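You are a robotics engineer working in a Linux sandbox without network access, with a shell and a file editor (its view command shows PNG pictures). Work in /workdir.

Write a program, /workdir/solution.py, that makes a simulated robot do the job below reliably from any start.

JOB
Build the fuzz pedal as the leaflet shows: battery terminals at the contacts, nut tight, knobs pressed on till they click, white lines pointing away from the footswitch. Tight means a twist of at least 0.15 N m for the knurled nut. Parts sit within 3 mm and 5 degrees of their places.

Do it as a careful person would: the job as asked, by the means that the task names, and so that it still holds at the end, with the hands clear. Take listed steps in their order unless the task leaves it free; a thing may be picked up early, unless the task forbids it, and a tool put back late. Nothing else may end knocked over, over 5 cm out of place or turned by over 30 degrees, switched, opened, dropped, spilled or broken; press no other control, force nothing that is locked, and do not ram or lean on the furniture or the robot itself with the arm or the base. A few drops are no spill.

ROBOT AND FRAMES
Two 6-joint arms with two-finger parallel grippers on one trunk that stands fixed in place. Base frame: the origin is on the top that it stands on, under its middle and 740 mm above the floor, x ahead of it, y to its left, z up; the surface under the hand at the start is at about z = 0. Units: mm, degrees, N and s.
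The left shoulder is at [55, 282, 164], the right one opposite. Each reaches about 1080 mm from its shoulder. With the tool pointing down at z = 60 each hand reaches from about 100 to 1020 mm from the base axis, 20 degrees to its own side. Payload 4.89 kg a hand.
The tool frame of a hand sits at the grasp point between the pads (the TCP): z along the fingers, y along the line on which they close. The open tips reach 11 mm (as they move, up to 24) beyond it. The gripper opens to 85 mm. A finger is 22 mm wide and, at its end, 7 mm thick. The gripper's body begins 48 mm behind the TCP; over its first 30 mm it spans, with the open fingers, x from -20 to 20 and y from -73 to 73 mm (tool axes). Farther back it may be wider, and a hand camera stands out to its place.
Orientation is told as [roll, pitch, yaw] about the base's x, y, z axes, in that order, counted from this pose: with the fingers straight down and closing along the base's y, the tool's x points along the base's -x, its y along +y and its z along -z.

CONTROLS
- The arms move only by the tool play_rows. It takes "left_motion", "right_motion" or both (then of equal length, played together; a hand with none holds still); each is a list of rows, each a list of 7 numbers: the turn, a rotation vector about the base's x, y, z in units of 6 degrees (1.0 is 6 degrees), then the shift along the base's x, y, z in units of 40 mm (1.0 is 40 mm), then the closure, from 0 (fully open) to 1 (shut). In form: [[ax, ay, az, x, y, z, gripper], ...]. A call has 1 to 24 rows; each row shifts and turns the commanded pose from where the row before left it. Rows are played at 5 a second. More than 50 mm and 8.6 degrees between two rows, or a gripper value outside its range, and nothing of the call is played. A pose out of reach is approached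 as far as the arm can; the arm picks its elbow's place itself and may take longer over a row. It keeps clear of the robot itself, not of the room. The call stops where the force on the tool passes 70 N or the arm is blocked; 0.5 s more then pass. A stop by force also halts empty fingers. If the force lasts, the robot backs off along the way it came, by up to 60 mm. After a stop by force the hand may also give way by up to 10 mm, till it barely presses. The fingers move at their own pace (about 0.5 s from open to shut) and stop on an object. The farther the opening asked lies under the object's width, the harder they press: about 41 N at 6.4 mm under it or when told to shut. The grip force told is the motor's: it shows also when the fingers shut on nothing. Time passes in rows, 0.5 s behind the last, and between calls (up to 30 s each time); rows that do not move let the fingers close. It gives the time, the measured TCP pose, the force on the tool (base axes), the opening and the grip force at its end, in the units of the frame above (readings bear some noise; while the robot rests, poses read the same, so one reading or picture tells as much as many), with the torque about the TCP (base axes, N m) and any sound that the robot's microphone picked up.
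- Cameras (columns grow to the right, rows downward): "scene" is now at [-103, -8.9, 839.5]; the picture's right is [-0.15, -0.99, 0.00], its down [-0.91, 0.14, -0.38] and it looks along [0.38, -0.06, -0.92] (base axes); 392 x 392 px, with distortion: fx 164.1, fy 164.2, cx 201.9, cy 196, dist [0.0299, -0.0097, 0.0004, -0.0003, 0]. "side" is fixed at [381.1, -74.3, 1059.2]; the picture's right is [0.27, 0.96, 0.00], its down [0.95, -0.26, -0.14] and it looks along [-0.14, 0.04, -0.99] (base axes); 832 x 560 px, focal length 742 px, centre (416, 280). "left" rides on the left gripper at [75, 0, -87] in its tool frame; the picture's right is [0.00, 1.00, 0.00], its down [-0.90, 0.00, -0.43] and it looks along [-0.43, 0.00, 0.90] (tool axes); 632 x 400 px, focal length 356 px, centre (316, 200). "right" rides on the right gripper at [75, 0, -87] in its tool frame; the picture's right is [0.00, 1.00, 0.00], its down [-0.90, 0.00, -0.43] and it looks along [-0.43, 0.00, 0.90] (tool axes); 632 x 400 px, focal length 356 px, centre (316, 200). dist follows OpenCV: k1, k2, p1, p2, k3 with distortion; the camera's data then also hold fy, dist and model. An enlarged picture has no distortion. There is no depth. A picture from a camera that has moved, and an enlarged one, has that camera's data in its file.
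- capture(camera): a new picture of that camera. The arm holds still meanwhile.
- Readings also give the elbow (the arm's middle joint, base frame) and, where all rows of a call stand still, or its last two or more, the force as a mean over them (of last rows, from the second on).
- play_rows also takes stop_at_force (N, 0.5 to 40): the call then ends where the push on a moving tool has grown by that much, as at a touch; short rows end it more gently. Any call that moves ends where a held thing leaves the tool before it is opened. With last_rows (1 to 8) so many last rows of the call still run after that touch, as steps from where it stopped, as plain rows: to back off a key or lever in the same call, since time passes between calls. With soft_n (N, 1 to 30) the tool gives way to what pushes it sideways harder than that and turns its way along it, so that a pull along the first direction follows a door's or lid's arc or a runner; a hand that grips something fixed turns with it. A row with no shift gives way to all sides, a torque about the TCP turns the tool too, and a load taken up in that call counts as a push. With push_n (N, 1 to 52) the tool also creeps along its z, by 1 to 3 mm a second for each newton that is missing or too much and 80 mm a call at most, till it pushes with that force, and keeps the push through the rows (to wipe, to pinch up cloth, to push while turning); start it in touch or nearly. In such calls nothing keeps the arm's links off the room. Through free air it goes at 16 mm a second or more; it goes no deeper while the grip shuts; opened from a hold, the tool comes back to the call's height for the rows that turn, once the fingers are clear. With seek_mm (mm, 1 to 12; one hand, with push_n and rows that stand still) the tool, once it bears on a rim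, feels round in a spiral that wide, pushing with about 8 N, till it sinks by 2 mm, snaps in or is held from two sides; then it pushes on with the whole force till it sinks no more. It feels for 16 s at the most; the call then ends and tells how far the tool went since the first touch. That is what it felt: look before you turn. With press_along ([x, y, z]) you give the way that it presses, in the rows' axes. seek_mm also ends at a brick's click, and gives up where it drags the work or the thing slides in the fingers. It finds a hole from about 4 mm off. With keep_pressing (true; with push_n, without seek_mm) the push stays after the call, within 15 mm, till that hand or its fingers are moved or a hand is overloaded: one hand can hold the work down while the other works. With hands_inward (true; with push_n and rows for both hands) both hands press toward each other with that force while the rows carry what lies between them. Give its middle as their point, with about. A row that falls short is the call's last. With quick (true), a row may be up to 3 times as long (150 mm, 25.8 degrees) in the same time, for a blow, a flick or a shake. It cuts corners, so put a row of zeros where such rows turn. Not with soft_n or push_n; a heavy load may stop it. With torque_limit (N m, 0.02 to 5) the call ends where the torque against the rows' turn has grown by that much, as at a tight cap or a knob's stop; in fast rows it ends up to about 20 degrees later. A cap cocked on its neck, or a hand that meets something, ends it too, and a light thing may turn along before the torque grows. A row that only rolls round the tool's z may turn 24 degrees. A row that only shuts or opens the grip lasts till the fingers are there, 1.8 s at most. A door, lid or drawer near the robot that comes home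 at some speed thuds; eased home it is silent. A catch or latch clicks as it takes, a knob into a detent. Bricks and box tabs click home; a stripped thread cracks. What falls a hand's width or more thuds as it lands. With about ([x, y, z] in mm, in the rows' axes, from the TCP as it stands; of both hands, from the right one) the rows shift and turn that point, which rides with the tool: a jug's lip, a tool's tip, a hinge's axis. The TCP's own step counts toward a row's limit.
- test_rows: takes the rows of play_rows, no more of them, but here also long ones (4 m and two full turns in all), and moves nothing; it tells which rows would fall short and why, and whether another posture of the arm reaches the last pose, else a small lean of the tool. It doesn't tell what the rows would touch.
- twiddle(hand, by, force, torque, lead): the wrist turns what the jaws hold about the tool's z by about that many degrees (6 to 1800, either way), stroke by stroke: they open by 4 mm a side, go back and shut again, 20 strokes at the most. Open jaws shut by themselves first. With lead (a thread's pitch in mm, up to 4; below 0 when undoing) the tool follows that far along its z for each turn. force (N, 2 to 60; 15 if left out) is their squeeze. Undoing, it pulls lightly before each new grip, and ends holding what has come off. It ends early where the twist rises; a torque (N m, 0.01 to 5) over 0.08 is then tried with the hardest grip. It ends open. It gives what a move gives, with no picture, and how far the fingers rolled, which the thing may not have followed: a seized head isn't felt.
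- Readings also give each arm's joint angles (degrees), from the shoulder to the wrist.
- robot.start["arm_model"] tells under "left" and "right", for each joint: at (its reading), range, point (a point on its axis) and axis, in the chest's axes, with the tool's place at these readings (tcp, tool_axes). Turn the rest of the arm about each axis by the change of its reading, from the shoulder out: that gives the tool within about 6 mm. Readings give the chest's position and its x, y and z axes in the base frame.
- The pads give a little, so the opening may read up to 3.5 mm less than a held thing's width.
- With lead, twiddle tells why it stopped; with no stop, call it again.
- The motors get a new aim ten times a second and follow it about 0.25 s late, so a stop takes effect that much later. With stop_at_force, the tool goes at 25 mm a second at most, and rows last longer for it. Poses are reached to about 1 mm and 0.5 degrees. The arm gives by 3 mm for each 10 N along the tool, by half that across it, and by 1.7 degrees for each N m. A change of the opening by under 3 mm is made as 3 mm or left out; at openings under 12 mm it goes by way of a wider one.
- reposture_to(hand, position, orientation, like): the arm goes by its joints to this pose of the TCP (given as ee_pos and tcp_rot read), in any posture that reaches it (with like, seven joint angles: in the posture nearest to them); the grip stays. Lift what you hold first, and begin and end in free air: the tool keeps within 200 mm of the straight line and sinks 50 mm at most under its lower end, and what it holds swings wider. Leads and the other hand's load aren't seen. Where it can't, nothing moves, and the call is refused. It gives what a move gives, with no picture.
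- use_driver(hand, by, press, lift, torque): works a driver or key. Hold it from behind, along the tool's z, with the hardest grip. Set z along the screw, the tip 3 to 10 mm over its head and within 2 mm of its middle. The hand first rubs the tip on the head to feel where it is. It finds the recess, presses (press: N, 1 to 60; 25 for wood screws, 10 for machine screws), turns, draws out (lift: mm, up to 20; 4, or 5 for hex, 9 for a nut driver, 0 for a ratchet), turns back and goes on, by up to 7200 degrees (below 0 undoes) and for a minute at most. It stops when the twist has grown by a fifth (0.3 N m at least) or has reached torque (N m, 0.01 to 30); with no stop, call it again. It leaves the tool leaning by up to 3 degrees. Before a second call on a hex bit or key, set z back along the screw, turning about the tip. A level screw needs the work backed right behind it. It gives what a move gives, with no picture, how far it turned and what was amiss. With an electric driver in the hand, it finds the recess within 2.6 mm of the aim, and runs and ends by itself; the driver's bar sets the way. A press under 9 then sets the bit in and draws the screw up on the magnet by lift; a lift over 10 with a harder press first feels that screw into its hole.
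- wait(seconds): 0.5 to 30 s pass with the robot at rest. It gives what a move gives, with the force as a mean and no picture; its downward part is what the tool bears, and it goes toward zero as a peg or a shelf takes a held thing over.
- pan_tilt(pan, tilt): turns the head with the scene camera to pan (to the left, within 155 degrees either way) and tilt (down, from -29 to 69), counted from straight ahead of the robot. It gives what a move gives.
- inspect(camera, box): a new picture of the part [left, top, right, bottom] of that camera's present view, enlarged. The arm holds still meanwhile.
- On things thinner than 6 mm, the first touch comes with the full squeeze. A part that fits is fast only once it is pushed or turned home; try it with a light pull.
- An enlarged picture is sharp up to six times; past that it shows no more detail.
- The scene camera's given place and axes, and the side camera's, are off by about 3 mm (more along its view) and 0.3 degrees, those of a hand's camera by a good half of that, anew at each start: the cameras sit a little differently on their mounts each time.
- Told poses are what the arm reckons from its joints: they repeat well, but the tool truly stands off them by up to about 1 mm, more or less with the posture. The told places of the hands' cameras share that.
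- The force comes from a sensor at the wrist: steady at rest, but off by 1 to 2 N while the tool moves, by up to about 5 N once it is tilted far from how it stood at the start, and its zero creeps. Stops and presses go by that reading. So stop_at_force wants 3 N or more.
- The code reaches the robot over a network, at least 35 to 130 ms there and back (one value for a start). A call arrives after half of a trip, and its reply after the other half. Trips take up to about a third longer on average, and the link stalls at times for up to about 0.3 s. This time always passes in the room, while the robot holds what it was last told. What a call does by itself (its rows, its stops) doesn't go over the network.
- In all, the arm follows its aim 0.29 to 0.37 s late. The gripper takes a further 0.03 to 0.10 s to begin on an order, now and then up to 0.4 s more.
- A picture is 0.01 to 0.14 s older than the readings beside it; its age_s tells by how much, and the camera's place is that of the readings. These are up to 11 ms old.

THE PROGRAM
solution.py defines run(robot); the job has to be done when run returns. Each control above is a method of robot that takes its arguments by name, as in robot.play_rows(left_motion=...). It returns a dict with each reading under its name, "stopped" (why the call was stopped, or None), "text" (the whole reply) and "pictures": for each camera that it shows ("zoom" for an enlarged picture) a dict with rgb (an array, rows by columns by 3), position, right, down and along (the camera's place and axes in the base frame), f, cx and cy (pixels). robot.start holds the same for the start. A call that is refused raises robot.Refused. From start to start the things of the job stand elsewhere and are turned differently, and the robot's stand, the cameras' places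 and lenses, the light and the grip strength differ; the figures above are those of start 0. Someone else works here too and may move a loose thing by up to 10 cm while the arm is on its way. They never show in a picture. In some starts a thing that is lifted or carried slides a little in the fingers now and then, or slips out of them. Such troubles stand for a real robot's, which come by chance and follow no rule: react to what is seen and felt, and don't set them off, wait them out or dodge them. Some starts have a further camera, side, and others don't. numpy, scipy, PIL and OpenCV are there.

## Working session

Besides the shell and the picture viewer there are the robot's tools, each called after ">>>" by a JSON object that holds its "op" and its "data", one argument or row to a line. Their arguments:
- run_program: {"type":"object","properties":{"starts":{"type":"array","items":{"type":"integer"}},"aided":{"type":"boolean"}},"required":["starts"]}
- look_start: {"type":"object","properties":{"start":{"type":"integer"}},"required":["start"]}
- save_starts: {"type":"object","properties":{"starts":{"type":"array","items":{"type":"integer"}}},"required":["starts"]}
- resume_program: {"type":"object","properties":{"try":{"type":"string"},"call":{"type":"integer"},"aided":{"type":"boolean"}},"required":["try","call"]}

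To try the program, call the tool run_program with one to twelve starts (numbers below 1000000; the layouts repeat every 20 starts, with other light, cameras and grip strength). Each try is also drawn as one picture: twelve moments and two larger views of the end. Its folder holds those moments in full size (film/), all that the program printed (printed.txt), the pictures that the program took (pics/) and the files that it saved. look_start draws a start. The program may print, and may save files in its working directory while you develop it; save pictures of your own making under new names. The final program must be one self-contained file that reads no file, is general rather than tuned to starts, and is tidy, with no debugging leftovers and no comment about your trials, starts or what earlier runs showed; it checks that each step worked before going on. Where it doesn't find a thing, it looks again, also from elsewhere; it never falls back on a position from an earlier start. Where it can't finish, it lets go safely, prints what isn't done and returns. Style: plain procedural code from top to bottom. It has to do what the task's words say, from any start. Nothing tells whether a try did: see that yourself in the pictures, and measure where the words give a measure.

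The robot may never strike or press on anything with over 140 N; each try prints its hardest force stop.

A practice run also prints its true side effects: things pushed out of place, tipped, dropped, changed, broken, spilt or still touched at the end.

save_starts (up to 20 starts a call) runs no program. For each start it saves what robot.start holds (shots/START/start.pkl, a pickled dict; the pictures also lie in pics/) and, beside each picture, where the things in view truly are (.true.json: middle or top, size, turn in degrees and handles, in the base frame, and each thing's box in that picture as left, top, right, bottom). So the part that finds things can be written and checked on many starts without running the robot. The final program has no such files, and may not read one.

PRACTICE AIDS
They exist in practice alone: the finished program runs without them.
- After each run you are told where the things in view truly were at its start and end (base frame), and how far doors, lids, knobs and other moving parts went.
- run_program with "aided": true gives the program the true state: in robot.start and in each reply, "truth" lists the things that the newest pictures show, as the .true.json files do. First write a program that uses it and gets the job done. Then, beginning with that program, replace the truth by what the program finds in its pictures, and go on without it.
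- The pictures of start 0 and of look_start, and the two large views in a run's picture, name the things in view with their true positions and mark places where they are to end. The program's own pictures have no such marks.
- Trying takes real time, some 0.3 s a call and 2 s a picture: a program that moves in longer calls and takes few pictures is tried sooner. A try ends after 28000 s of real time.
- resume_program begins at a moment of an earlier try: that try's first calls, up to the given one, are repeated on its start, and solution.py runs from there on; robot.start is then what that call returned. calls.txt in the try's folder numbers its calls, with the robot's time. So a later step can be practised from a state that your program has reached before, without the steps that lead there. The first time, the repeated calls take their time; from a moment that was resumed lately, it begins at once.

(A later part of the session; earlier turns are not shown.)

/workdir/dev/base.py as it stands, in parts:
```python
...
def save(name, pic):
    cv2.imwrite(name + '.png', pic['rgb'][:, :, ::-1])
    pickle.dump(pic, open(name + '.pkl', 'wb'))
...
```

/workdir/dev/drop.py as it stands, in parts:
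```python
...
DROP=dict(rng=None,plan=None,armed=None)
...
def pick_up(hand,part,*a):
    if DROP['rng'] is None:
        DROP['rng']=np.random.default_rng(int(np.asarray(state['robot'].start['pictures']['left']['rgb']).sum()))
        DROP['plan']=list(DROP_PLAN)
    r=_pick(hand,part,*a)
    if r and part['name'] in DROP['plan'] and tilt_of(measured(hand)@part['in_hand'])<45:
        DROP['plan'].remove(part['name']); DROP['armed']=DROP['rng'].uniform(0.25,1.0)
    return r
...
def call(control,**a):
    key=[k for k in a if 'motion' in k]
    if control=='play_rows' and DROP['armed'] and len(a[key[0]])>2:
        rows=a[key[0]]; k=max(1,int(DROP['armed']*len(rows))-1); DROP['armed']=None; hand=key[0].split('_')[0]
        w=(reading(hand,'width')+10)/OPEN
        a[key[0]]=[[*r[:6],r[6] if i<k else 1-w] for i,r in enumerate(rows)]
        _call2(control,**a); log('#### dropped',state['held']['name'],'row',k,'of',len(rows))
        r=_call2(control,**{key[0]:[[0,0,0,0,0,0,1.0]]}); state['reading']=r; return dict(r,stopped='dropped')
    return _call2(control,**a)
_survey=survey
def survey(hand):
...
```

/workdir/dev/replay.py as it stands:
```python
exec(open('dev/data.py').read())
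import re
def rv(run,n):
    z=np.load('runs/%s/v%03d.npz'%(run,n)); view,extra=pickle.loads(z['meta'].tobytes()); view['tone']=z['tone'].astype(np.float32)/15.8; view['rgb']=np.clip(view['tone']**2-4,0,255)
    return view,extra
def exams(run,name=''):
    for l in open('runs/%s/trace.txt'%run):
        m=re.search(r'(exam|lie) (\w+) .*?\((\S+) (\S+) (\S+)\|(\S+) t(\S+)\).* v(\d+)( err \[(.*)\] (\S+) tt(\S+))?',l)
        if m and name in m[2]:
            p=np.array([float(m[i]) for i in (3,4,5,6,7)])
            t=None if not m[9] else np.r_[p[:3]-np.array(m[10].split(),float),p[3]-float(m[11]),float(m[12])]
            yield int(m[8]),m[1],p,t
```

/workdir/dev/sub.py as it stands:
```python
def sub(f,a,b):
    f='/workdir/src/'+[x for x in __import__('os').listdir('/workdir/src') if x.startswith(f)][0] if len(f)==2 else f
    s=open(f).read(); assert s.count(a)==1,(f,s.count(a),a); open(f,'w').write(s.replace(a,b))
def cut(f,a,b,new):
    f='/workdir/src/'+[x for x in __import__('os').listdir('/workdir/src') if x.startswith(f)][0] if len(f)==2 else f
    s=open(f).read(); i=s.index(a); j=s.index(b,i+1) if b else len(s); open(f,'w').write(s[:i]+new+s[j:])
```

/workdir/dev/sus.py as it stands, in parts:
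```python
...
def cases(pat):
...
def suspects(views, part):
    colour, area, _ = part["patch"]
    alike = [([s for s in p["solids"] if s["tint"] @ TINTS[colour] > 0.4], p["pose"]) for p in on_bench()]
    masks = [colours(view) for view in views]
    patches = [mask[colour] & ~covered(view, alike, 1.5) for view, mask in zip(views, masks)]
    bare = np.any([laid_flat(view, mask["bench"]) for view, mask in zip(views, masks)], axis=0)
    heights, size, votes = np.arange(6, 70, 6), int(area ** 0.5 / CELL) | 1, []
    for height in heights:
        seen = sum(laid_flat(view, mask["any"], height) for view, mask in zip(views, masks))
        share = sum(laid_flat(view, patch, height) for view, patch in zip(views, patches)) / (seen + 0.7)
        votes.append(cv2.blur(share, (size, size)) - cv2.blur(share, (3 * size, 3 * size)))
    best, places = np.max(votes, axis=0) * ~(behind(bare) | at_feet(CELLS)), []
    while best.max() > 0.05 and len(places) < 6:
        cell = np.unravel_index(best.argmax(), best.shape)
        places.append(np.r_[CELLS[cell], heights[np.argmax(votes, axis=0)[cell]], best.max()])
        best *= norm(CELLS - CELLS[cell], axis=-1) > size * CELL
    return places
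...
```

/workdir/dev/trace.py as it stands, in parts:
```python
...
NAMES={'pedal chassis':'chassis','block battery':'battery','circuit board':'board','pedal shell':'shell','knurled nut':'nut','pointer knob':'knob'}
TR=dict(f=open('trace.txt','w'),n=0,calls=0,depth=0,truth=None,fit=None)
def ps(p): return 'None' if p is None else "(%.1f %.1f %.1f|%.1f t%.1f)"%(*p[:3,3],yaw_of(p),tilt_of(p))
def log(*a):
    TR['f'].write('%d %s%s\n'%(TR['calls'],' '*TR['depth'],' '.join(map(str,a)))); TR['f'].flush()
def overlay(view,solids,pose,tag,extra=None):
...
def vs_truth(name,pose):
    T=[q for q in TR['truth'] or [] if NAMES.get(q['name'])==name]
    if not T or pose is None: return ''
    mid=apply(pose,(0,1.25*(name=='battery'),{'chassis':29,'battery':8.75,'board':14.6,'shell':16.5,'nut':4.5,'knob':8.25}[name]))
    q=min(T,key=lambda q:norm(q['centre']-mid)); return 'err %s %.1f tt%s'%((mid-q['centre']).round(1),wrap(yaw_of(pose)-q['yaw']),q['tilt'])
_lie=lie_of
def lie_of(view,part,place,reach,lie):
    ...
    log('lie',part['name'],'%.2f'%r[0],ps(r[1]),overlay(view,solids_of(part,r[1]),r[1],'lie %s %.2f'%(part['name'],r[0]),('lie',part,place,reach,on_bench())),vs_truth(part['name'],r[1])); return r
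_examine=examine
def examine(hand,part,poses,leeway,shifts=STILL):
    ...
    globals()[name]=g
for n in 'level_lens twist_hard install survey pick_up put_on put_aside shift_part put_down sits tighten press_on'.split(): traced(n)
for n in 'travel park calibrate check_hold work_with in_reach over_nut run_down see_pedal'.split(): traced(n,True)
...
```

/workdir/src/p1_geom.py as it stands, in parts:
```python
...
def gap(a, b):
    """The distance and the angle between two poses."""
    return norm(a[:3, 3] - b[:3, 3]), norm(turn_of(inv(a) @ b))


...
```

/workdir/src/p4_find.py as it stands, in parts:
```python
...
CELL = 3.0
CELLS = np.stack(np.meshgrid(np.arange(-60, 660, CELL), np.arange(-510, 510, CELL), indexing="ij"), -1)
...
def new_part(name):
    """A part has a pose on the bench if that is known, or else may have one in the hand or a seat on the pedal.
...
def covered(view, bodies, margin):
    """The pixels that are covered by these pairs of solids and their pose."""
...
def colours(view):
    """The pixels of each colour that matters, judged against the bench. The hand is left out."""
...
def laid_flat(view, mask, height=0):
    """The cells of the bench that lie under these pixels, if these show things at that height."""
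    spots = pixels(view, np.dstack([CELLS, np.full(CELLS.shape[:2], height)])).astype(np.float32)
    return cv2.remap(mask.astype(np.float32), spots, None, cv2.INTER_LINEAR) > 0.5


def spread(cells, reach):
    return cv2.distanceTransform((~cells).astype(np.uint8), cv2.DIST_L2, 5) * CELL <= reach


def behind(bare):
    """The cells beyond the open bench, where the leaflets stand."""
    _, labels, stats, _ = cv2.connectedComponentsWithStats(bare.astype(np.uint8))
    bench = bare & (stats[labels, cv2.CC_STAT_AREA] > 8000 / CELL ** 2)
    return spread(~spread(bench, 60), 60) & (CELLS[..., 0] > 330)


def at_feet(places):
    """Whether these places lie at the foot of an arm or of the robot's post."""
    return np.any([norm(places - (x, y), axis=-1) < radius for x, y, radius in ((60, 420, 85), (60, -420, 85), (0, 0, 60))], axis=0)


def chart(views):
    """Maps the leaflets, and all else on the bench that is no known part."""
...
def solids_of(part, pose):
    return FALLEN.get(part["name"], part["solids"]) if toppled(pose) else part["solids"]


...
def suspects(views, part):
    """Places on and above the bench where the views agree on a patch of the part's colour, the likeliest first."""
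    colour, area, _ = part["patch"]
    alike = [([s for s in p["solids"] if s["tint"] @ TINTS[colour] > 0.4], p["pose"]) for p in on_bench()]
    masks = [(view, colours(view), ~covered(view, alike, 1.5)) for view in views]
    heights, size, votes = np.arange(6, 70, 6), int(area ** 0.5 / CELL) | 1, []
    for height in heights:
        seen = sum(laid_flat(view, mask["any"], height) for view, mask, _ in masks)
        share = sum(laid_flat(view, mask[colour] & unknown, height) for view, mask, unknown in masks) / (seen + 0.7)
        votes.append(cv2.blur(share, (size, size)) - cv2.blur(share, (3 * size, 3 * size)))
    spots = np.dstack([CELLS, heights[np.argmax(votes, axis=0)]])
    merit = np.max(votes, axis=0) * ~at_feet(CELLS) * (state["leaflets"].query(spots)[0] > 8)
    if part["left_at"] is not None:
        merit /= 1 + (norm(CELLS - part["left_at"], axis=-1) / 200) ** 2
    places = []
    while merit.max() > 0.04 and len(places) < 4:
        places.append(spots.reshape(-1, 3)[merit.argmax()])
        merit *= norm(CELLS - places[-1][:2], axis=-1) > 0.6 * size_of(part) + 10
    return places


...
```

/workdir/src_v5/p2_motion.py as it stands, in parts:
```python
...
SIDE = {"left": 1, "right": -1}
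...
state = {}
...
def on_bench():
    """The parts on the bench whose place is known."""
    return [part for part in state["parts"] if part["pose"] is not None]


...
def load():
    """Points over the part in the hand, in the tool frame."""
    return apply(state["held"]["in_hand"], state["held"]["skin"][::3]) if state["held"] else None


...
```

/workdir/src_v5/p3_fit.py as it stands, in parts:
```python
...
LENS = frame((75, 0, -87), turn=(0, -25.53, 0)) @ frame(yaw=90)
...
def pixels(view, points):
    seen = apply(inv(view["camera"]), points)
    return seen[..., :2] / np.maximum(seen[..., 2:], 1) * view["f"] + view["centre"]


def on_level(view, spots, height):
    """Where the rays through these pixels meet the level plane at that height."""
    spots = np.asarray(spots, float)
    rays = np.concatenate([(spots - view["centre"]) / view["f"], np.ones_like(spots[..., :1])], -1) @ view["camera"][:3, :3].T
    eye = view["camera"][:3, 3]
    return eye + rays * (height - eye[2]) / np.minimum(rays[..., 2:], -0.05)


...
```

```bash
cd /workdir; cat > /tmp/e3.py <<'EOF'
exec(open('dev/sub.py').read())
T='/workdir/dev/trace.py'
cut(T,'_lie=lie_of','_examine=examine','''_best=best_fit
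def best_fit(views,part,poses,leeway,step,blockers):
    r=_best(views,part,poses,leeway,step,blockers)
    if len(views)==1: log('lie',part['name'],'%.2f'%r[0],ps(r[1]),overlay(views[0],solids_of(part,r[1]),r[1],'lie %s %.2f'%(part['name'],r[0]),('lie',part,None,None,on_bench())),vs_truth(part['name'],r[1]))
    return r
_likeliest=likeliest_lie
def likeliest_lie(views,part,place):
    t=time.process_time(); r=_likeliest(views,part,place)
    vs=[overlay(v,solids_of(part,r[1]),r[1],'study %s %.2f'%(part['name'],r[0]),('study',part,place,[q for q in TR['truth'] or [] if NAMES.get(q['name'])==part['name']],on_bench())) for v in views]
    log('study',part['name'],place.round(),'%.2f'%r[0],ps(r[1]),vs[0],vs[-1],'cpu %.0f'%(time.process_time()-t),vs_truth(part['name'],r[1])); return r
_hunt=hunt
def hunt(hand,part):
    pickle.dump({k:v for k,v in state.items() if k not in('robot',)},open('state_%d.pkl'%TR['calls'],'wb')); _hunt(hand,part)
    if part['pose'] is None: log('#### missing',part['name'],[(q['centre'],q['yaw'],q['tilt']) for q in TR['truth'] or [] if NAMES.get(q['name'])==part['name']])
''')
sub(T,"install survey pick_up","install survey hunt pick_up")
D='/workdir/dev/drop.py'
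cut(D,'_survey=survey',None,"DROP_PLAN=('battery','board','shell','nut','knob','battery','shell','nut','knob','knob')\n")
sub(D,"uniform(0.25,1.0)","uniform(0.6,1.05)")
sub(D,"for i,r in enumerate(rows)]","for i,r in enumerate(rows[:k+2])]+[[0,0,0,0,0,0,1-w]]*(k<22)")
sub(D,"k=max(1,int(DROP['armed']*len(rows))-1)","k=max(1,min(int(DROP['armed']*len(rows))-1,len(rows)-1))")
sub(D,"state['reading']=r; return","state['reading']=r; return")
EOF
python3 /tmp/e3.py; cat > dev/resume.py <<'EOF'


# ---- dev: goes on from a saved state
def begin(robot):
    state.update(pickle.load(open(RESUME,'rb')),robot=robot,reading=robot.start)
    for h in SIDE:
        if np.allclose(state['lens'][h],LENS): state['lens'][h]=LENS
    TR['calls']=int(RESUME.split('_')[-1][:-4])
    return True
_inst=install
def install(name,seat):
    if any(p['seat'] is not None and gap(p['seat'],seat)[0]<1 for p in state['parts']): return True
    return _inst(name,seat)
EOF
cat dev/drop.py; cat > /tmp/t1.py <<'EOF'
exec(open('dev/sus.py').read().split('TINTS=')[0])
np.set_printoptions(precision=2,suppress=True,linewidth=200)
for run,name,W,T,parts in cases('runs/037*'):
    state['parts']=[]; state['parts']=parts; V=[rv(run,n)[0] for n in range(1,0)]
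    V=[rv(run,n)[0] for n in W]; chart(V); p=new_part(name)
    P=suspects(V,p)
    d=[min(norm(p[:2]-np.array(q)[:2]) for q in T) for p in P] if T else []
    print(run[-2:],name,T and T[0],' | '.join('%s%d %d %d'%('*' if T and d[i]<30 else '',*p) for i,p in enumerate(P)))
EOF
python3 /tmp/t1.py
```

```text
# ---- dev: lets parts fall in mid-carry, to practise the recovery
DROP=dict(rng=None,plan=None,armed=None)
_pick=pick_up
def pick_up(hand,part,*a):
    if DROP['rng'] is None:
        DROP['rng']=np.random.default_rng(int(np.asarray(state['robot'].start['pictures']['left']['rgb']).sum()))
        DROP['plan']=list(DROP_PLAN)
    r=_pick(hand,part,*a)
    if r and part['name'] in DROP['plan'] and tilt_of(measured(hand)@part['in_hand'])<45:
        DROP['plan'].remove(part['name']); DROP['armed']=DROP['rng'].uniform(0.6,1.05)
    return r
_call2=call
def call(control,**a):
    key=[k for k in a if 'motion' in k]
    if control=='play_rows' and DROP['armed'] and len(a[key[0]])>2:
        rows=a[key[0]]; k=max(1,min(int(DROP['armed']*len(rows))-1,len(rows)-1)); DROP['armed']=None; hand=key[0].split('_')[0]
        w=(reading(hand,'width')+10)/OPEN
        a[key[0]]=[[*r[:6],r[6] if i<k else 1-w] for i,r in enumerate(rows[:k+2])]+[[0,0,0,0,0,0,1-w]]*(k<22)
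        _call2(control,**a); log('#### dropped',state['held']['name'],'row',k,'of',len(rows))
        r=_call2(control,**{key[0]:[[0,0,0,0,0,0,1.0]]}); state['reading']=r; return dict(r,stopped='dropped')
    return _call2(control,**a)
DROP_PLAN=('battery','board','shell','nut','knob','battery','shell','nut','knob','knob')
40 battery [247.1, 132.7, 8.0] *231 138 6 | 468 81 24 | 657 -453 60 | 474 -204 24
40 board [387.7, 63.4, 7.7] *384 66 6 | 369 18 60 | 369 114 66 | 420 102 6
40 shell None 273 -21 66 | 483 -57 66 | 288 60 6 | 258 -102 6
43 battery [164.0, 98.2, 8.0] *177 111 12 | 504 66 66 | 507 -12 60 | 531 219 24
43 board [426.2, 82.7, 9.0] *420 81 6 | 399 36 60 | 375 102 66
43 shell [261.9, -132.0, 8.0] *273 -132 18 | -60 -276 66 | 549 -33 66 | 549 -126 66
43 nut [408.4, -14.0, 8.0] *408 -15 12 | 504 63 66 | 246 405 18 | 513 90 48
43 knob [518.7, -224.0, 8.0] 255 507 6 | 333 144 18 | 297 507 6 | 351 480 60
44 battery [251.0, 68.0, 17.0] *237 57 18 | 249 405 6 | 513 39 66 | 531 186 36
47 battery [270.5, 108.4, 25.2] *288 117 12 | 486 -201 24 | 507 84 24 | -60 -390 6
47 board [423.6, -62.5, 11.7] *420 -66 6 | 393 -24 66 | 393 -108 66 | 366 -66 42
47 shell [370.6, -50.5, 8.0] *372 -54 12 | 513 -60 66 | 507 -147 66 | -60 -111 36
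49 battery [190.2, -12.0, 8.0] *195 3 12 | 492 78 30 | 459 -198 24 | 468 45 66
49 board [147.6, -160.9, 8.6] *150 -162 6 | 165 -114 66 | 171 -207 66
49 shell [204.7, -111.8, 8.0] *213 -117 12 | -60 -258 66 | 495 -60 66 | 483 -147 66
49 nut [462.0, 170.8, 8.0] 495 81 24 | 459 -198 24 | *462 171 6 | 471 45 66
49 knob [415.1, -94.5, 8.0] -60 -315 6 | 537 -510 54 | 336 144 6 | -33 -303 42
51 battery [85.5, 180.0, 8.0] *81 162 18 | 477 171 24 | 468 273 24 | 504 -108 24
51 board [406.9, 151.7, 9.2] *405 147 6 | 378 105 48 | 357 162 66 | 432 105 18
51 shell [320.3, 40.4, 8.0] *327 48 6 | 507 33 66 | 516 -72 66 | 312 -33 60
51 nut [360.7, 185.5, 8.0] 477 168 30 | *363 186 6 | 471 276 24 | 504 -108 24
51 knob [320.0, -133.0, 8.0] -60 -315 6 | 294 507 6 | *231 -3 48 | 252 507 6
54 battery [407.0, 39.5, 25.2] *399 57 12 | 657 -462 60 | 441 120 30 | 654 -306 66
54 board [270.2, -16.5, 9.1] *273 -18 6 | 258 -66 66 | 258 30 66 | 648 9 66
54 shell [437.8, -287.8, 8.0] *435 -297 6 | 447 -15 66 | 441 -99 66 | 657 -255 30
54 nut [352.0, -65.0, 43.0] 444 120 24 | 453 237 24 | *351 -63 48 | 654 -306 66
58 battery [315.0, 117.0, 12.0] *300 120 12 | 507 300 24 | 249 456 6 | 528 -81 24
```

```bash
cd /workdir; cat > /tmp/e4.py <<'EOF'
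exec(open('dev/sub.py').read())
cut('p4','def behind(bare):','def at_feet','''def open_bench(bare):
    """The cells of the open bench, with those of the things that lie about on it."""
    _, labels, stats, _ = cv2.connectedComponentsWithStats(bare.astype(np.uint8))
    bench = bare & (stats[labels, cv2.CC_STAT_AREA] > 8000 / CELL ** 2)
    return ~spread(~spread(bench, 60), 60)


def behind(bare):
    """The cells beyond the open bench, where the leaflets stand."""
    return ~open_bench(bare) & (CELLS[..., 0] > 330)


''')
sub('p4','''def spread(cells, reach):''','''def before(view, cells):
    """The pixels that have these cells of the bench behind them."""
    spots = on_level(view, np.dstack(np.meshgrid(*map(np.arange, view["size"]))), 0)[..., :2]
    return cv2.remap(cells.astype(np.uint8), ((spots - CELLS[0, 0]) / CELL)[..., ::-1].astype(np.float32), None, cv2.INTER_NEAREST) > 0


def spread(cells, reach):''')
cut('p4','    masks = [(view, colours(view), ~covered','    if part["left_at"] is not None:\n        merit','''    masks = [(view, colours(view)) for view in views]
    bench = open_bench(np.any([laid_flat(view, mask["bench"]) for view, mask in masks], axis=0)) & ~at_feet(CELLS)
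    shown = [(view, mask[colour] & before(view, bench) & ~covered(view, alike, 1.5)) for view, mask in masks]
    heights, size, votes = np.arange(6, 70, 6), int(area ** 0.5 / CELL) | 1, []
    for height in heights:
        seen = sum(laid_flat(view, mask["any"], height) for view, mask in masks)
        share = sum(laid_flat(view, mask, height) for view, mask in shown) / (seen + 0.7)
        votes.append(cv2.blur(share, (size, size)) - cv2.blur(share, (3 * size, 3 * size)))
    spots, merit = np.dstack([CELLS, heights[np.argmax(votes, axis=0)]]), np.max(votes, axis=0)
''')
EOF
python3 /tmp/e4.py; python3 /tmp/t1.py
```

```text
40 battery [247.1, 132.7, 8.0] 483 -210 6 | *231 138 6 | 468 189 18 | 483 402 24
40 board [387.7, 63.4, 7.7] *384 66 6 | 369 18 60 | 369 114 66 | 420 102 6
40 shell None 273 -21 66 | 288 60 6 | 258 -102 6
43 battery [164.0, 98.2, 8.0] *177 111 12 | 540 222 6 | 537 462 6 | 594 -198 60
43 board [426.2, 82.7, 9.0] *420 81 6 | 399 36 60 | 375 102 66
43 shell [261.9, -132.0, 8.0] *273 -132 18 | 192 -147 6 | 657 -186 12 | -60 -276 12
43 nut [408.4, -14.0, 8.0] 540 222 6 | *408 -15 12 | 246 405 18 | 594 -201 60
43 knob [518.7, -224.0, 8.0] 333 144 18 | 381 492 12 | 360 -27 12 | 363 420 24
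44 battery [251.0, 68.0, 17.0] *237 57 18 | 249 405 6 | 534 186 30 | 549 -216 6
47 battery [270.5, 108.4, 25.2] 495 -210 6 | *288 117 12 | 540 363 6 | 606 -198 48
47 board [423.6, -62.5, 11.7] *420 -66 6 | 393 -24 66 | 393 -108 66 | 366 -66 42
47 shell [370.6, -50.5, 8.0] *372 -54 12 | 546 -192 54 | 408 21 6 | 588 -264 6
49 battery [190.2, -12.0, 8.0] 468 -207 6 | *195 3 12 | 513 192 12 | 585 138 66
49 board [147.6, -160.9, 8.6] *150 -162 6 | 165 -114 66 | 171 -207 66
49 shell [204.7, -111.8, 8.0] *213 -117 12 | 528 -219 42 | 135 -90 6 | -60 -273 18
49 nut [462.0, 170.8, 8.0] 468 -207 6 | 516 192 6 | *462 171 6 | 585 138 66
49 knob [415.1, -94.5, 8.0] -45 -414 12 | -30 -396 42 | 336 144 6 | 354 480 30
51 battery [85.5, 180.0, 8.0] *81 162 18 | 474 279 12 | 510 -120 12 | 540 462 6
51 board [406.9, 151.7, 9.2] *405 147 6 | 378 105 48 | 357 162 66 | 432 105 18
51 shell [320.3, 40.4, 8.0] *327 48 6 | 312 -33 60 | 312 129 6
51 nut [360.7, 185.5, 8.0] 477 282 6 | *363 186 6 | 534 306 48 | 246 450 18
51 knob [320.0, -133.0, 8.0] *231 -3 48 | -45 -414 18 | 333 144 12 | -27 -396 48
54 battery [407.0, 39.5, 25.2] *399 57 12 | 432 -159 6 | 480 405 24 | 453 240 18
54 board [270.2, -16.5, 9.1] *273 -18 6 | 258 -66 66 | 258 30 66
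54 shell [437.8, -287.8, 8.0] *435 -297 6 | 516 -282 6 | 357 -270 66 | 648 -264 6
54 nut [352.0, -65.0, 43.0] 429 -159 12 | 456 240 12 | *351 -63 48 | 480 402 24
58 battery [315.0, 117.0, 12.0] *300 120 12 | 537 -93 6 | 513 306 12 | 249 456 6
```

```bash
cd /workdir; cat > /tmp/t2.py <<'EOF'
exec(open('dev/sus.py').read().split('TINTS=')[0])
ims=[]
for run,name,W,T,parts in cases('runs/037*4[39]'):
    if name!='knob': continue
    print(run,T,W,[(p['name'],p['pose'][:3,3].round()) for p in parts])
    for n in W:
        v=rv(run,n)[0]; im=np.clip((v['rgb']/255)**.7*255,0,255).astype(np.uint8); m=colours(v)
        im[m['dark']]=(255,0,255)
        for t in T: cv2.circle(im,tuple(pixels(v,np.array(t)).astype(int).tolist()),20,(255,255,0),1)
        ims.append(cv2.resize(im,(474,300)))
Image.fromarray(np.vstack([np.hstack(ims[i:i+3]) for i in range(0,12,3)])).save('/tmp/a.png')
EOF
python3 /tmp/t2.py; grep -E "study|dropped" runs/037_start4[39]/trace.txt | cut -c1-150
```

```text
037_start43 [[518.7, -224.0, 8.0]] [203, 205, 207, 208, 209, 210] [('chassis', array([416., -67.,   0.])), ('knob', array([ 519., -226.,   -0.])), ('knob', array([ 268., -121.,   -0.]))]
037_start49 [[415.1, -94.5, 8.0]] [156, 159, 160, 161, 163, 164] [('chassis', array([ 152., -256.,   -0.])), ('knob', array([415., -96.,  -0.])), ('knob', array([277., -87.,  -0.]))]
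runs/037_start43/trace.txt:53   #### dropped battery row 2 of 11
runs/037_start43/trace.txt:104  study battery (164.0 98.2 0.0|-48.1 t0.0) calls 20 err [-0.1  1.  -0.2] -0.1 tt0
runs/037_start43/trace.txt:160  study battery (205.7 16.9 0.0|-47.8 t0.0) calls 20 err [-0.4  0.7 -0.2] 0.2 tt0
runs/037_start43/trace.txt:230  study battery (298.4 10.7 17.2|130.0 t180.0) calls 15 err [ 0.6 -0.6 -0.5] 58.0 tt180
runs/037_start43/trace.txt:291  study battery (298.4 5.3 13.3|-107.0 t90.0) calls 15 err [0.2 0.3 0.3] -29.0 tt90
runs/037_start43/trace.txt:349  study battery (305.1 19.0 0.0|-106.7 t0.0) calls 16 err [ 0.3  1.6 -0.2] 0.3 tt0
runs/037_start43/trace.txt:392   #### dropped board row 6 of 12
runs/037_start43/trace.txt:465   #### dropped shell row 5 of 10
runs/037_start43/trace.txt:543   #### dropped nut row 12 of 14
runs/037_start43/trace.txt:587  study nut (408.4 -14.0 0.0|6.0 t0.0) calls 16 err [-0.6  0.  -0.5] -23.0 tt0
runs/037_start43/trace.txt:731   #### dropped knob row 5 of 11
runs/037_start43/trace.txt:777  study knob (518.7 -224.0 0.0|143.1 t0.0) calls 19 err [-0.3  0.   0.3] 0.1 tt0
runs/037_start43/trace.txt:794  study knob (266.5 -120.8 0.0|-105.7 t0.0) calls 17 err [-0.5  0.2  0.3] 0.3 tt0
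runs/037_start43/trace.txt:810  study knob (363.0 -17.2 8.4|67.7 t90.0) calls 16 err [-0.1  0.1 -0.6] 90.7 tt90
runs/037_start43/trace.txt:938  study knob (208.6 -90.8 8.4|69.0 t90.0) calls 13 err [-0.4 -0.5  0.4] 90.0 tt90
runs/037_start43/trace.txt:997  study knob (204.8 -98.3 0.0|-34.4 t0.0) calls 20 err [-0.2  0.7  0.3] -0.4 tt0
runs/037_start49/trace.txt:57   #### dropped battery row 16 of 24
runs/037_start49/trace.txt:108  study battery (190.2 -12.0 0.0|-4.7 t0.0) calls 20 err [ 0.3  0.3 -0.2] 0.3 tt0
runs/037_start49/trace.txt:152   #### dropped board row 4 of 16
runs/037_start49/trace.txt:269   #### dropped shell row 10 of 13
runs/037_start49/trace.txt:344   #### dropped nut row 4 of 19
runs/037_start49/trace.txt:389  study nut (462.0 170.8 -0.0|-156.0 t0.0) calls 16 err [ 1.  -0.2 -0.5] -49.0 tt0
runs/037_start49/trace.txt:553   #### dropped knob row 5 of 16
runs/037_start49/trace.txt:596  study knob (415.1 -94.5 0.0|84.8 t0.0) calls 16 err [1.1 0.5 0.3] 0.8 tt0
runs/037_start49/trace.txt:617  study knob (277.5 -84.7 0.0|-110.0 t0.0) calls 21 err [1.5 0.3 0.3] 0.0 tt0
runs/037_start49/trace.txt:636  study knob (275.4 -234.4 8.4|-84.6 t90.0) calls 19 err [ 1.1  0.4 -0.6] -90.6 tt90
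runs/037_start49/trace.txt:772  study knob (276.5 -243.4 -0.0|-3.6 t0.0) calls 20 err [ 0.5 -0.4  0.2] -0.6 tt0
```

View /tmp/a.png

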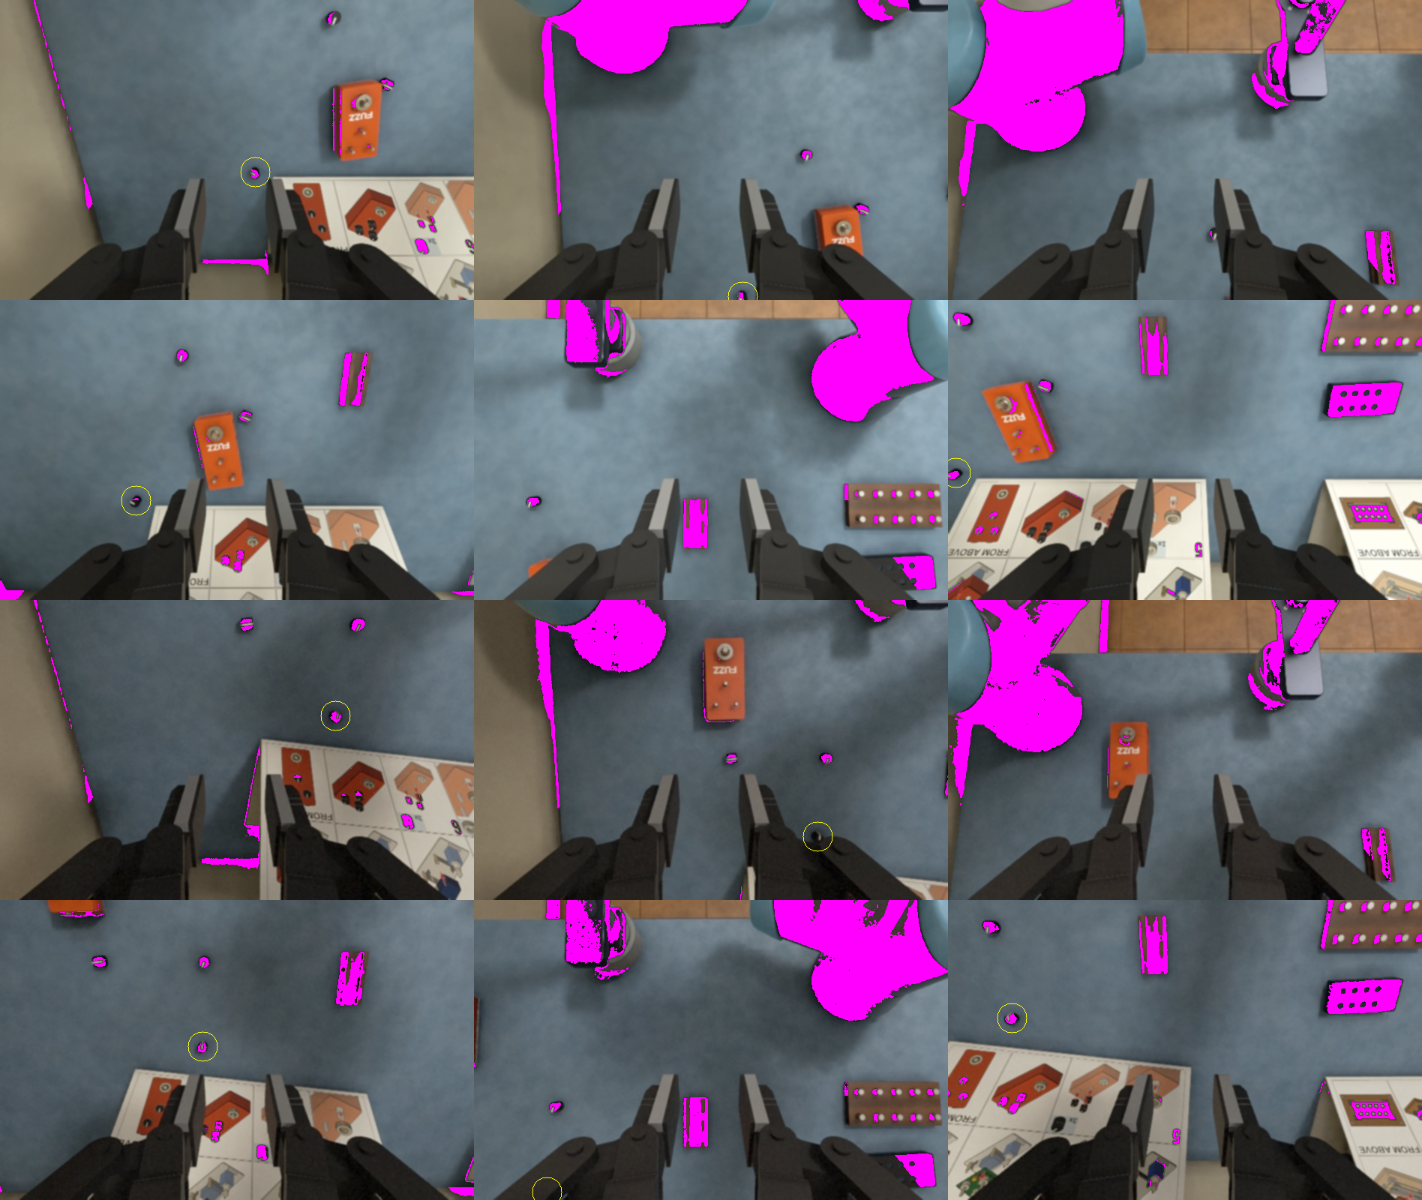

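```bash
cd /workdir; cp src_v5/p4_find.py /tmp/p4_old.py; cat > /tmp/e5.py <<'EOF'
exec(open('dev/sub.py').read())
cut('p4','def open_bench(bare):','def at_feet','''def behind(bare):
    """The cells beyond the open bench, where the leaflets stand."""
    _, labels, stats, _ = cv2.connectedComponentsWithStats(bare.astype(np.uint8))
    bench = bare & (stats[labels, cv2.CC_STAT_AREA] > 8000 / CELL ** 2)
    return spread(~spread(bench, 60), 60) & (CELLS[..., 0] > 330)


''')
cut('p4','def before(view, cells):','def spread','')
cut('p4','    masks = [(view, colours(view)) for','    if part["left_at"] is not None:\n        merit','''    masks = [(view, colours(view), ~covered(view, alike, 1.5)) for view in views]
    heights, size, votes = np.arange(6, 70, 6), int(area ** 0.5 / CELL) | 1, []
    for height in heights:
        seen = sum(laid_flat(view, mask["any"], height) for view, mask, _ in masks)
        share = sum(laid_flat(view, mask[colour] & unknown, height) for view, mask, unknown in masks) / (seen + 0.7)
        votes.append(cv2.blur(share, (size, size)) - 2.4 * cv2.blur(share, (3 * size, 3 * size)))
    spots = np.dstack([CELLS, heights[np.argmax(votes, axis=0)]])
    merit = np.max(votes, axis=0) * ~at_feet(CELLS) * (state["leaflets"].query(spots)[0] > 8)
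''')
sub('p4','len(places) < 4','len(places) < 6')
EOF
python3 /tmp/e5.py; sed -i "s/    V=\[rv(run,n)\[0\] for n in W\]; chart/    T={'43knob':[[363,-17]],'49knob':[[275,-234]],'40shell':[[273,-21]]}.get(run[-2:]+name,T)\n&/" /tmp/t1.py; python3 /tmp/t1.py
```

```text
40 battery [247.1, 132.7, 8.0] *231 138 6 | 657 -453 60 | 657 237 60 | 657 -309 66 | -60 -342 66 | 204 402 66
40 board [387.7, 63.4, 7.7] *384 66 6 | 369 18 60
40 shell [273, -21] *273 -21 66 | 483 -54 66 | 288 60 6 | 258 -102 6 | 489 -138 66 | 249 480 60
43 battery [164.0, 98.2, 8.0] *177 108 18 | 246 396 36 | 291 507 24 | 246 507 60 | 159 -141 30 | 525 219 30
43 board [426.2, 82.7, 9.0] *420 81 6 | 399 36 60
43 shell [261.9, -132.0, 8.0] *273 -123 30 | -60 -276 66 | 549 -33 66 | 549 -126 66 | -60 -54 54 | 546 501 66
43 nut [408.4, -14.0, 8.0] *408 -15 12 | 291 507 24 | 246 390 48 | 246 507 60 | 285 390 48 | 216 -510 66
43 knob [363, -17] 255 507 6 | 297 507 6 | *360 -27 12 | 291 477 42 | 297 435 12 | 255 474 48
44 battery [251.0, 68.0, 17.0] *237 54 24 | 249 405 6 | 531 186 36 | 249 507 60 | 291 489 18 | 501 105 66
47 battery [270.5, 108.4, 25.2] *288 117 12 | 300 447 6 | 339 507 6 | 255 507 6 | -60 141 54 | 252 -54 30
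47 board [423.6, -62.5, 11.7] *420 -66 6 | 393 -24 66
47 shell [370.6, -50.5, 8.0] *372 -54 12 | 519 -45 66 | -60 -111 36 | 297 498 24 | -60 63 36 | 558 -231 12
49 battery [190.2, -12.0, 8.0] *195 3 12 | 291 507 24 | 246 507 60 | 504 192 30 | 246 378 66 | 315 42 24
49 board [147.6, -160.9, 8.6] *150 -162 6 | 165 -114 66
49 shell [204.7, -111.8, 8.0] *216 -117 24 | -60 -258 66 | 495 -60 66 | 483 -147 66 | -60 60 36 | 546 507 66
49 nut [462.0, 170.8, 8.0] *462 171 6 | 291 507 18 | 246 399 24 | 246 507 18 | 507 192 24 | 132 -261 30
49 knob [275, -234] 294 507 6 | -60 -315 6 | 252 507 6 | *279 -243 6 | 537 -510 54 | -33 -303 42
51 battery [85.5, 180.0, 8.0] *81 162 18 | 291 507 24 | 246 507 60 | 93 123 66 | 402 12 42 | -57 -231 6
51 board [406.9, 151.7, 9.2] *405 147 6 | 357 162 66 | 378 105 48
51 shell [320.3, 40.4, 8.0] *327 48 6 | 507 36 66 | 516 -78 66 | -60 -51 48 | -60 165 66
51 nut [360.7, 185.5, 8.0] *363 186 6 | 291 507 24 | 246 507 60 | 249 459 6 | -60 -333 6 | 246 387 54
51 knob [320.0, -133.0, 8.0] 294 507 6 | 252 507 6 | -60 -315 6 | *231 -3 54 | 531 -510 54 | -30 -300 54
54 battery [407.0, 39.5, 25.2] *399 57 12 | 657 -462 60 | 657 -306 60 | -60 -342 66 | 198 426 24 | 204 507 66
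54 board [270.2, -16.5, 9.1] *273 -18 6 | 273 -69 66
54 shell [437.8, -287.8, 8.0] *429 -285 30 | 657 -255 30 | 447 -9 66 | 441 -96 66 | 243 480 60
54 nut [352.0, -65.0, 43.0] *351 -63 48 | 240 357 12 | 207 507 60 | 198 435 6 | 204 405 60 | -60 192 66
58 battery [315.0, 117.0, 12.0] *300 120 12 | 297 507 24 | 249 507 24 | 123 81 30 | 246 390 48 | 495 153 60
```

```bash
cd /workdir; sed -i 's/np.arange(6, 70, 6)/np.arange(6, 85, 6)/' src/p4_find.py; ./build.sh dev/trace.py dev/drop.py
```

```text
1666 solution.py
```

>>> {"op": "run_program", "data": {
  "starts": [41,44,47,51,54,58],
  "aided": true
}}

```text
start 41: the program ran to its end; ended at 112 s after 114 calls; force stops 0; side effects: none; picture: runs/038_start41/film.png
truly, at the start (base frame, mm): pedal chassis middle [217.0, -62.0, 29.0], turned -146.0 degrees; block battery middle [161.0, 146.0, 9.0], turned -68.0 degrees; circuit board middle [327.0, 163.0, 15.0], turned -133.0 degrees; pedal shell middle [415.0, -75.0, 16.0], turned -29.0 degrees; knurled nut middle [417.0, 37.0, 5.0], turned -118.0 degrees; pointer knob middle [196.0, -315.0, 8.0], turned -154.0 degrees; pointer knob middle [417.0, -223.0, 8.0], turned 58.0 degrees; pointer knob middle [234.0, -170.0, 8.0], turned 164.0 degrees; pedal leaflet middle [624.0, -132.0, 133.0], turned -89.0 degrees; pickup cover middle [378.0, 370.0, 10.0], turned -87.0 degrees; board rest middle [303.0, 45.0, 8.0], turned -90.0 degrees
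truly, at the end (base frame, mm): pedal chassis middle [217.0, -62.0, 29.0], turned -146.0 degrees; block battery middle [203.0, 62.0, 9.0], turned -98.0 degrees; circuit board middle [327.0, 163.0, 15.0], turned -133.0 degrees; pedal shell middle [415.0, -75.0, 16.0], turned -29.0 degrees; knurled nut middle [417.0, 37.0, 5.0], turned -118.0 degrees; pointer knob middle [196.0, -315.0, 8.0], turned -154.0 degrees; pointer knob middle [417.0, -223.0, 8.0], turned 58.0 degrees; pointer knob middle [234.0, -170.0, 8.0], turned 164.0 degrees; board rest middle [303.0, 45.0, 8.0], turned -90.0 degrees; pole holder middle [273.0, 370.0, 7.0], turned -90.0 degrees; pickup cover middle [378.0, 370.0, 10.0], turned -87.0 degrees; pedal leaflet middle [624.0, -132.0, 133.0], turned -89.0 degrees
Not done: battery, board, shell, nut, knob, knob, knob.
None
calls 114 clock 112 cpu 23 real 123

start 44: the program ran to its end; ended at 481 s after 435 calls; force stops 0; side effects: none; picture: runs/038_start44/film.png
truly, at the start (base frame, mm): pedal chassis middle [187.0, -138.0, 29.0], turned 135.0 degrees; block battery middle [289.0, 192.0, 9.0], turned 141.0 degrees; circuit board middle [376.0, -139.0, 15.0], turned 3.0 degrees; pedal shell middle [375.0, -9.0, 16.0], turned 151.0 degrees; knurled nut middle [366.0, 251.0, 5.0], turned -110.0 degrees; pointer knob middle [290.0, -207.0, 8.0], turned -133.0 degrees; pointer knob middle [403.0, -332.0, 8.0], turned -94.0 degrees; pointer knob middle [334.0, -218.0, 8.0], turned -35.0 degrees; pedal leaflet middle [635.0, -14.0, 133.0], turned -90.0 degrees; board rest middle [303.0, 95.0, 8.0], turned -90.0 degrees
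truly, at the end (base frame, mm): pedal chassis middle [186.0, -139.0, 29.0], turned 135.0 degrees; block battery middle [171.0, -153.0, 15.0], turned 136.0 degrees; circuit board middle [171.0, -154.0, 40.0], turned 135.0 degrees; pedal shell middle [113.0, -3.0, 16.0], turned -30.0 degrees; knurled nut middle [366.0, 251.0, 5.0], turned -110.0 degrees; pointer knob middle [290.0, -207.0, 8.0], turned -133.0 degrees; pointer knob middle [403.0, -332.0, 8.0], turned -94.0 degrees; pointer knob middle [334.0, -218.0, 8.0], turned -35.0 degrees; board rest middle [303.0, 95.0, 8.0], turned -90.0 degrees; pedal leaflet middle [635.0, -14.0, 133.0], turned -90.0 degrees
Not done: shell, nut, knob, knob, knob.
None
calls 435 clock 480 cpu 97 real 442

start 47: the program ran to its end; ended at 1224 s after 975 calls; force stops 0; side effects: none; picture: runs/038_start47/film.png
truly, at the start (base frame, mm): pedal chassis middle [393.0, -126.0, 29.0], turned -78.0 degrees; block battery middle [201.0, 165.0, 9.0], turned -49.0 degrees; circuit board middle [421.0, 210.0, 15.0], turned 64.0 degrees; pedal shell middle [242.0, -63.0, 16.0], turned 100.0 degrees; knurled nut middle [340.0, -23.0, 5.0], turned 92.0 degrees; pointer knob middle [151.0, -294.0, 8.0], turned -23.0 degrees; pointer knob middle [266.0, -223.0, 8.0], turned -3.0 degrees; pointer knob middle [373.0, -254.0, 8.0], turned 132.0 degrees; pedal leaflet middle [596.0, -15.0, 133.0], turned -94.0 degrees; board rest middle [303.0, 45.0, 8.0], turned -90.0 degrees; pickup cover middle [378.0, 370.0, 10.0], turned -87.0 degrees; steel pole middle [293.0, 310.0, 17.0], turned -90.0 degrees; steel pole middle [293.0, 340.0, 17.0], turned -90.0 degrees
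truly, at the end (base frame, mm): pedal chassis middle [396.0, -127.0, 29.0], turned -80.0 degrees; block battery middle [415.0, -123.0, 15.0], turned -80.0 degrees; circuit board middle [417.0, -123.0, 40.0], turned -80.0 degrees; pedal shell middle [396.0, -127.0, 22.0], turned -80.0 degrees; knurled nut middle [358.0, -133.0, 43.0], turned -129.0 degrees; pointer knob middle [436.0, -134.0, 50.0], turned -79.0 degrees; pointer knob middle [431.0, -105.0, 50.0], turned -79.0 degrees; pointer knob middle [404.0, -125.0, 50.0], turned -81.0 degrees; board rest middle [303.0, 45.0, 8.0], turned -90.0 degrees; pedal leaflet middle [596.0, -15.0, 133.0], turned -94.0 degrees
The pedal is built.
nut past placed 128
calls 975 clock 1224 cpu 176 real 1009

start 51: the program ran to its end; ended at 1576 s after 1336 calls; force stops 0; side effects: none; picture: runs/038_start51/film.png
truly, at the start (base frame, mm): pedal chassis middle [197.0, 38.0, 29.0], turned 16.0 degrees; block battery middle [51.0, 213.0, 9.0], turned -162.0 degrees; circuit board middle [411.0, 146.0, 15.0], turned 25.0 degrees; pedal shell middle [402.0, 28.0, 16.0], turned -5.0 degrees; knurled nut middle [422.0, 243.0, 5.0], turned -66.0 degrees; pointer knob middle [320.0, -133.0, 8.0], turned 1.0 degrees; pointer knob middle [289.0, -90.0, 8.0], turned -162.0 degrees; pointer knob middle [280.0, -21.0, 8.0], turned 173.0 degrees; pedal leaflet middle [581.0, 88.0, 133.0], turned -85.0 degrees; pickup cover middle [378.0, 470.0, 10.0], turned -87.0 degrees; steel pole middle [293.0, 410.0, 17.0], turned -90.0 degrees; steel pole middle [293.0, 440.0, 17.0], turned -90.0 degrees; steel pole middle [293.0, 470.0, 17.0], turned -90.0 degrees; pickup leaflet middle [627.0, 660.0, 133.0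], turned -90.0 degrees; steel pole middle [293.0, 500.0, 17.0], turned -90.0 degrees; steel pole middle [293.0, 530.0, 17.0], turned -90.0 degrees
truly, at the end (base frame, mm): pedal chassis middle [198.0, 39.0, 29.0], turned 17.0 degrees; block battery middle [192.0, 58.0, 15.0], turned 17.0 degrees; circuit board middle [192.0, 59.0, 40.0], turned 17.0 degrees; pedal shell middle [199.0, 39.0, 22.0], turned 16.0 degrees; knurled nut middle [210.0, 2.0, 43.0], turned -24.0 degrees; pointer knob middle [202.0, 79.0, 50.0], turned 16.0 degrees; pointer knob middle [173.0, 71.0, 50.0], turned 17.0 degrees; pointer knob middle [196.0, 46.0, 50.0], turned 16.0 degrees; pedal leaflet middle [581.0, 88.0, 133.0], turned -85.0 degrees; board rest middle [302.0, 146.0, 8.0], turned -88.0 degrees
The pedal is built.
nut past placed 58
calls 1336 clock 1576 cpu 283 real 1324

start 54: the program ran to its end; ended at 295 s after 249 calls; force stops 0; side effects: none; picture: runs/038_start54/film.png
truly, at the start (base frame, mm): pedal chassis middle [348.0, -74.0, 29.0], turned 178.0 degrees; block battery middle [294.0, 185.0, 9.0], turned 136.0 degrees; circuit board middle [252.0, -17.0, 22.0], turned 29.0 degrees; pedal shell middle [429.0, -289.0, 16.0], turned 91.0 degrees; knurled nut middle [318.0, 85.0, 5.0], turned -150.0 degrees; pointer knob middle [105.0, -54.0, 8.0], turned -28.0 degrees; pointer knob middle [260.0, -101.0, 8.0], turned 37.0 degrees; pointer knob middle [385.0, -192.0, 8.0], turned -87.0 degrees; pedal leaflet middle [533.0, 34.0, 133.0], turned -94.0 degrees; pickup cover middle [328.0, 420.0, 10.0], turned -87.0 degrees; steel pole middle [243.0, 360.0, 17.0], turned -90.0 degrees; steel pole middle [243.0, 390.0, 17.0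], turned -90.0 degrees; steel pole middle [243.0, 420.0, 17.0], turned -90.0 degrees; steel pole middle [203.0, 360.0, 17.0], turned -90.0 degrees; board rest middle [210.0, 41.0, 8.0], turned -100.0 degrees; steel pole middle [203.0, 390.0, 17.0], turned -90.0 degrees
truly, at the end (base frame, mm): pedal chassis middle [348.0, -74.0, 29.0], turned 178.0 degrees; block battery middle [394.0, -30.0, 9.0], turned 171.0 degrees; circuit board middle [252.0, -17.0, 22.0], turned 29.0 degrees; pedal shell middle [429.0, -289.0, 16.0], turned 91.0 degrees; knurled nut middle [318.0, 85.0, 5.0], turned -150.0 degrees; pointer knob middle [105.0, -54.0, 8.0], turned -28.0 degrees; pointer knob middle [260.0, -101.0, 8.0], turned 37.0 degrees; pointer knob middle [385.0, -192.0, 8.0], turned -87.0 degrees; pedal leaflet middle [515.0, 27.0, 133.0], turned -99.0 degrees; board rest middle [210.0, 41.0, 8.0], turned -100.0 degrees
Not done: battery, board, shell, nut, knob, knob, knob.
None
calls 249 clock 295 cpu 91 real 313

start 58: the program ran to its end; ended at 566 s after 516 calls; force stops 0; side effects: none; picture: runs/038_start58/film.png
truly, at the start (base frame, mm): pedal chassis middle [333.0, 55.0, 29.0], turned 72.0 degrees; block battery middle [295.0, 225.0, 9.0], turned 148.0 degrees; circuit board middle [364.0, -97.0, 15.0], turned 175.0 degrees; pedal shell middle [136.0, 77.0, 16.0], turned -118.0 degrees; knurled nut middle [403.0, 260.0, 5.0], turned -45.0 degrees; pointer knob middle [269.0, -145.0, 8.0], turned 17.0 degrees; pointer knob middle [269.0, -50.0, 8.0], turned 62.0 degrees; pointer knob middle [414.0, -36.0, 8.0], turned 98.0 degrees; pedal leaflet middle [614.0, 111.0, 133.0], turned -87.0 degrees; board rest middle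 [303.0, 145.0, 8.0], turned -90.0 degrees; pickup cover middle [378.0, 470.0, 10.0], turned -87.0 degrees; steel pole middle [293.0, 410.0, 17.0], turned -90.0 degrees; steel pole middle [293.0, 440.0, 17.0], turned -90.0 degrees; steel pole middle [253.0, 410.0, 17.0], turned -90.0 degrees; steel pole middle [293.0, 470.0, 17.0], turned -90.0 degrees; steel pole middle [253.0, 440.0, 17.0], turned -90.0 degrees
truly, at the end (base frame, mm): pedal chassis middle [333.0, 55.0, 29.0], turned 72.0 degrees; block battery middle [314.0, 61.0, 15.0], turned 72.0 degrees; circuit board middle [313.0, 62.0, 40.0], turned 72.0 degrees; pedal shell middle [320.0, 11.0, 31.0], turned 80.0 degrees; knurled nut middle [403.0, 260.0, 5.0], turned -45.0 degrees; pointer knob middle [269.0, -145.0, 8.0], turned 17.0 degrees; pointer knob middle [269.0, -50.0, 8.0], turned 62.0 degrees; pointer knob middle [414.0, -36.0, 8.0], turned 98.0 degrees; board rest middle [303.0, 145.0, 8.0], turned -90.0 degrees; pedal leaflet middle [620.0, 112.0, 133.0], turned -86.0 degrees
Not done: shell, nut, knob, knob, knob.
None
calls 516 clock 566 cpu 107 real 516
```

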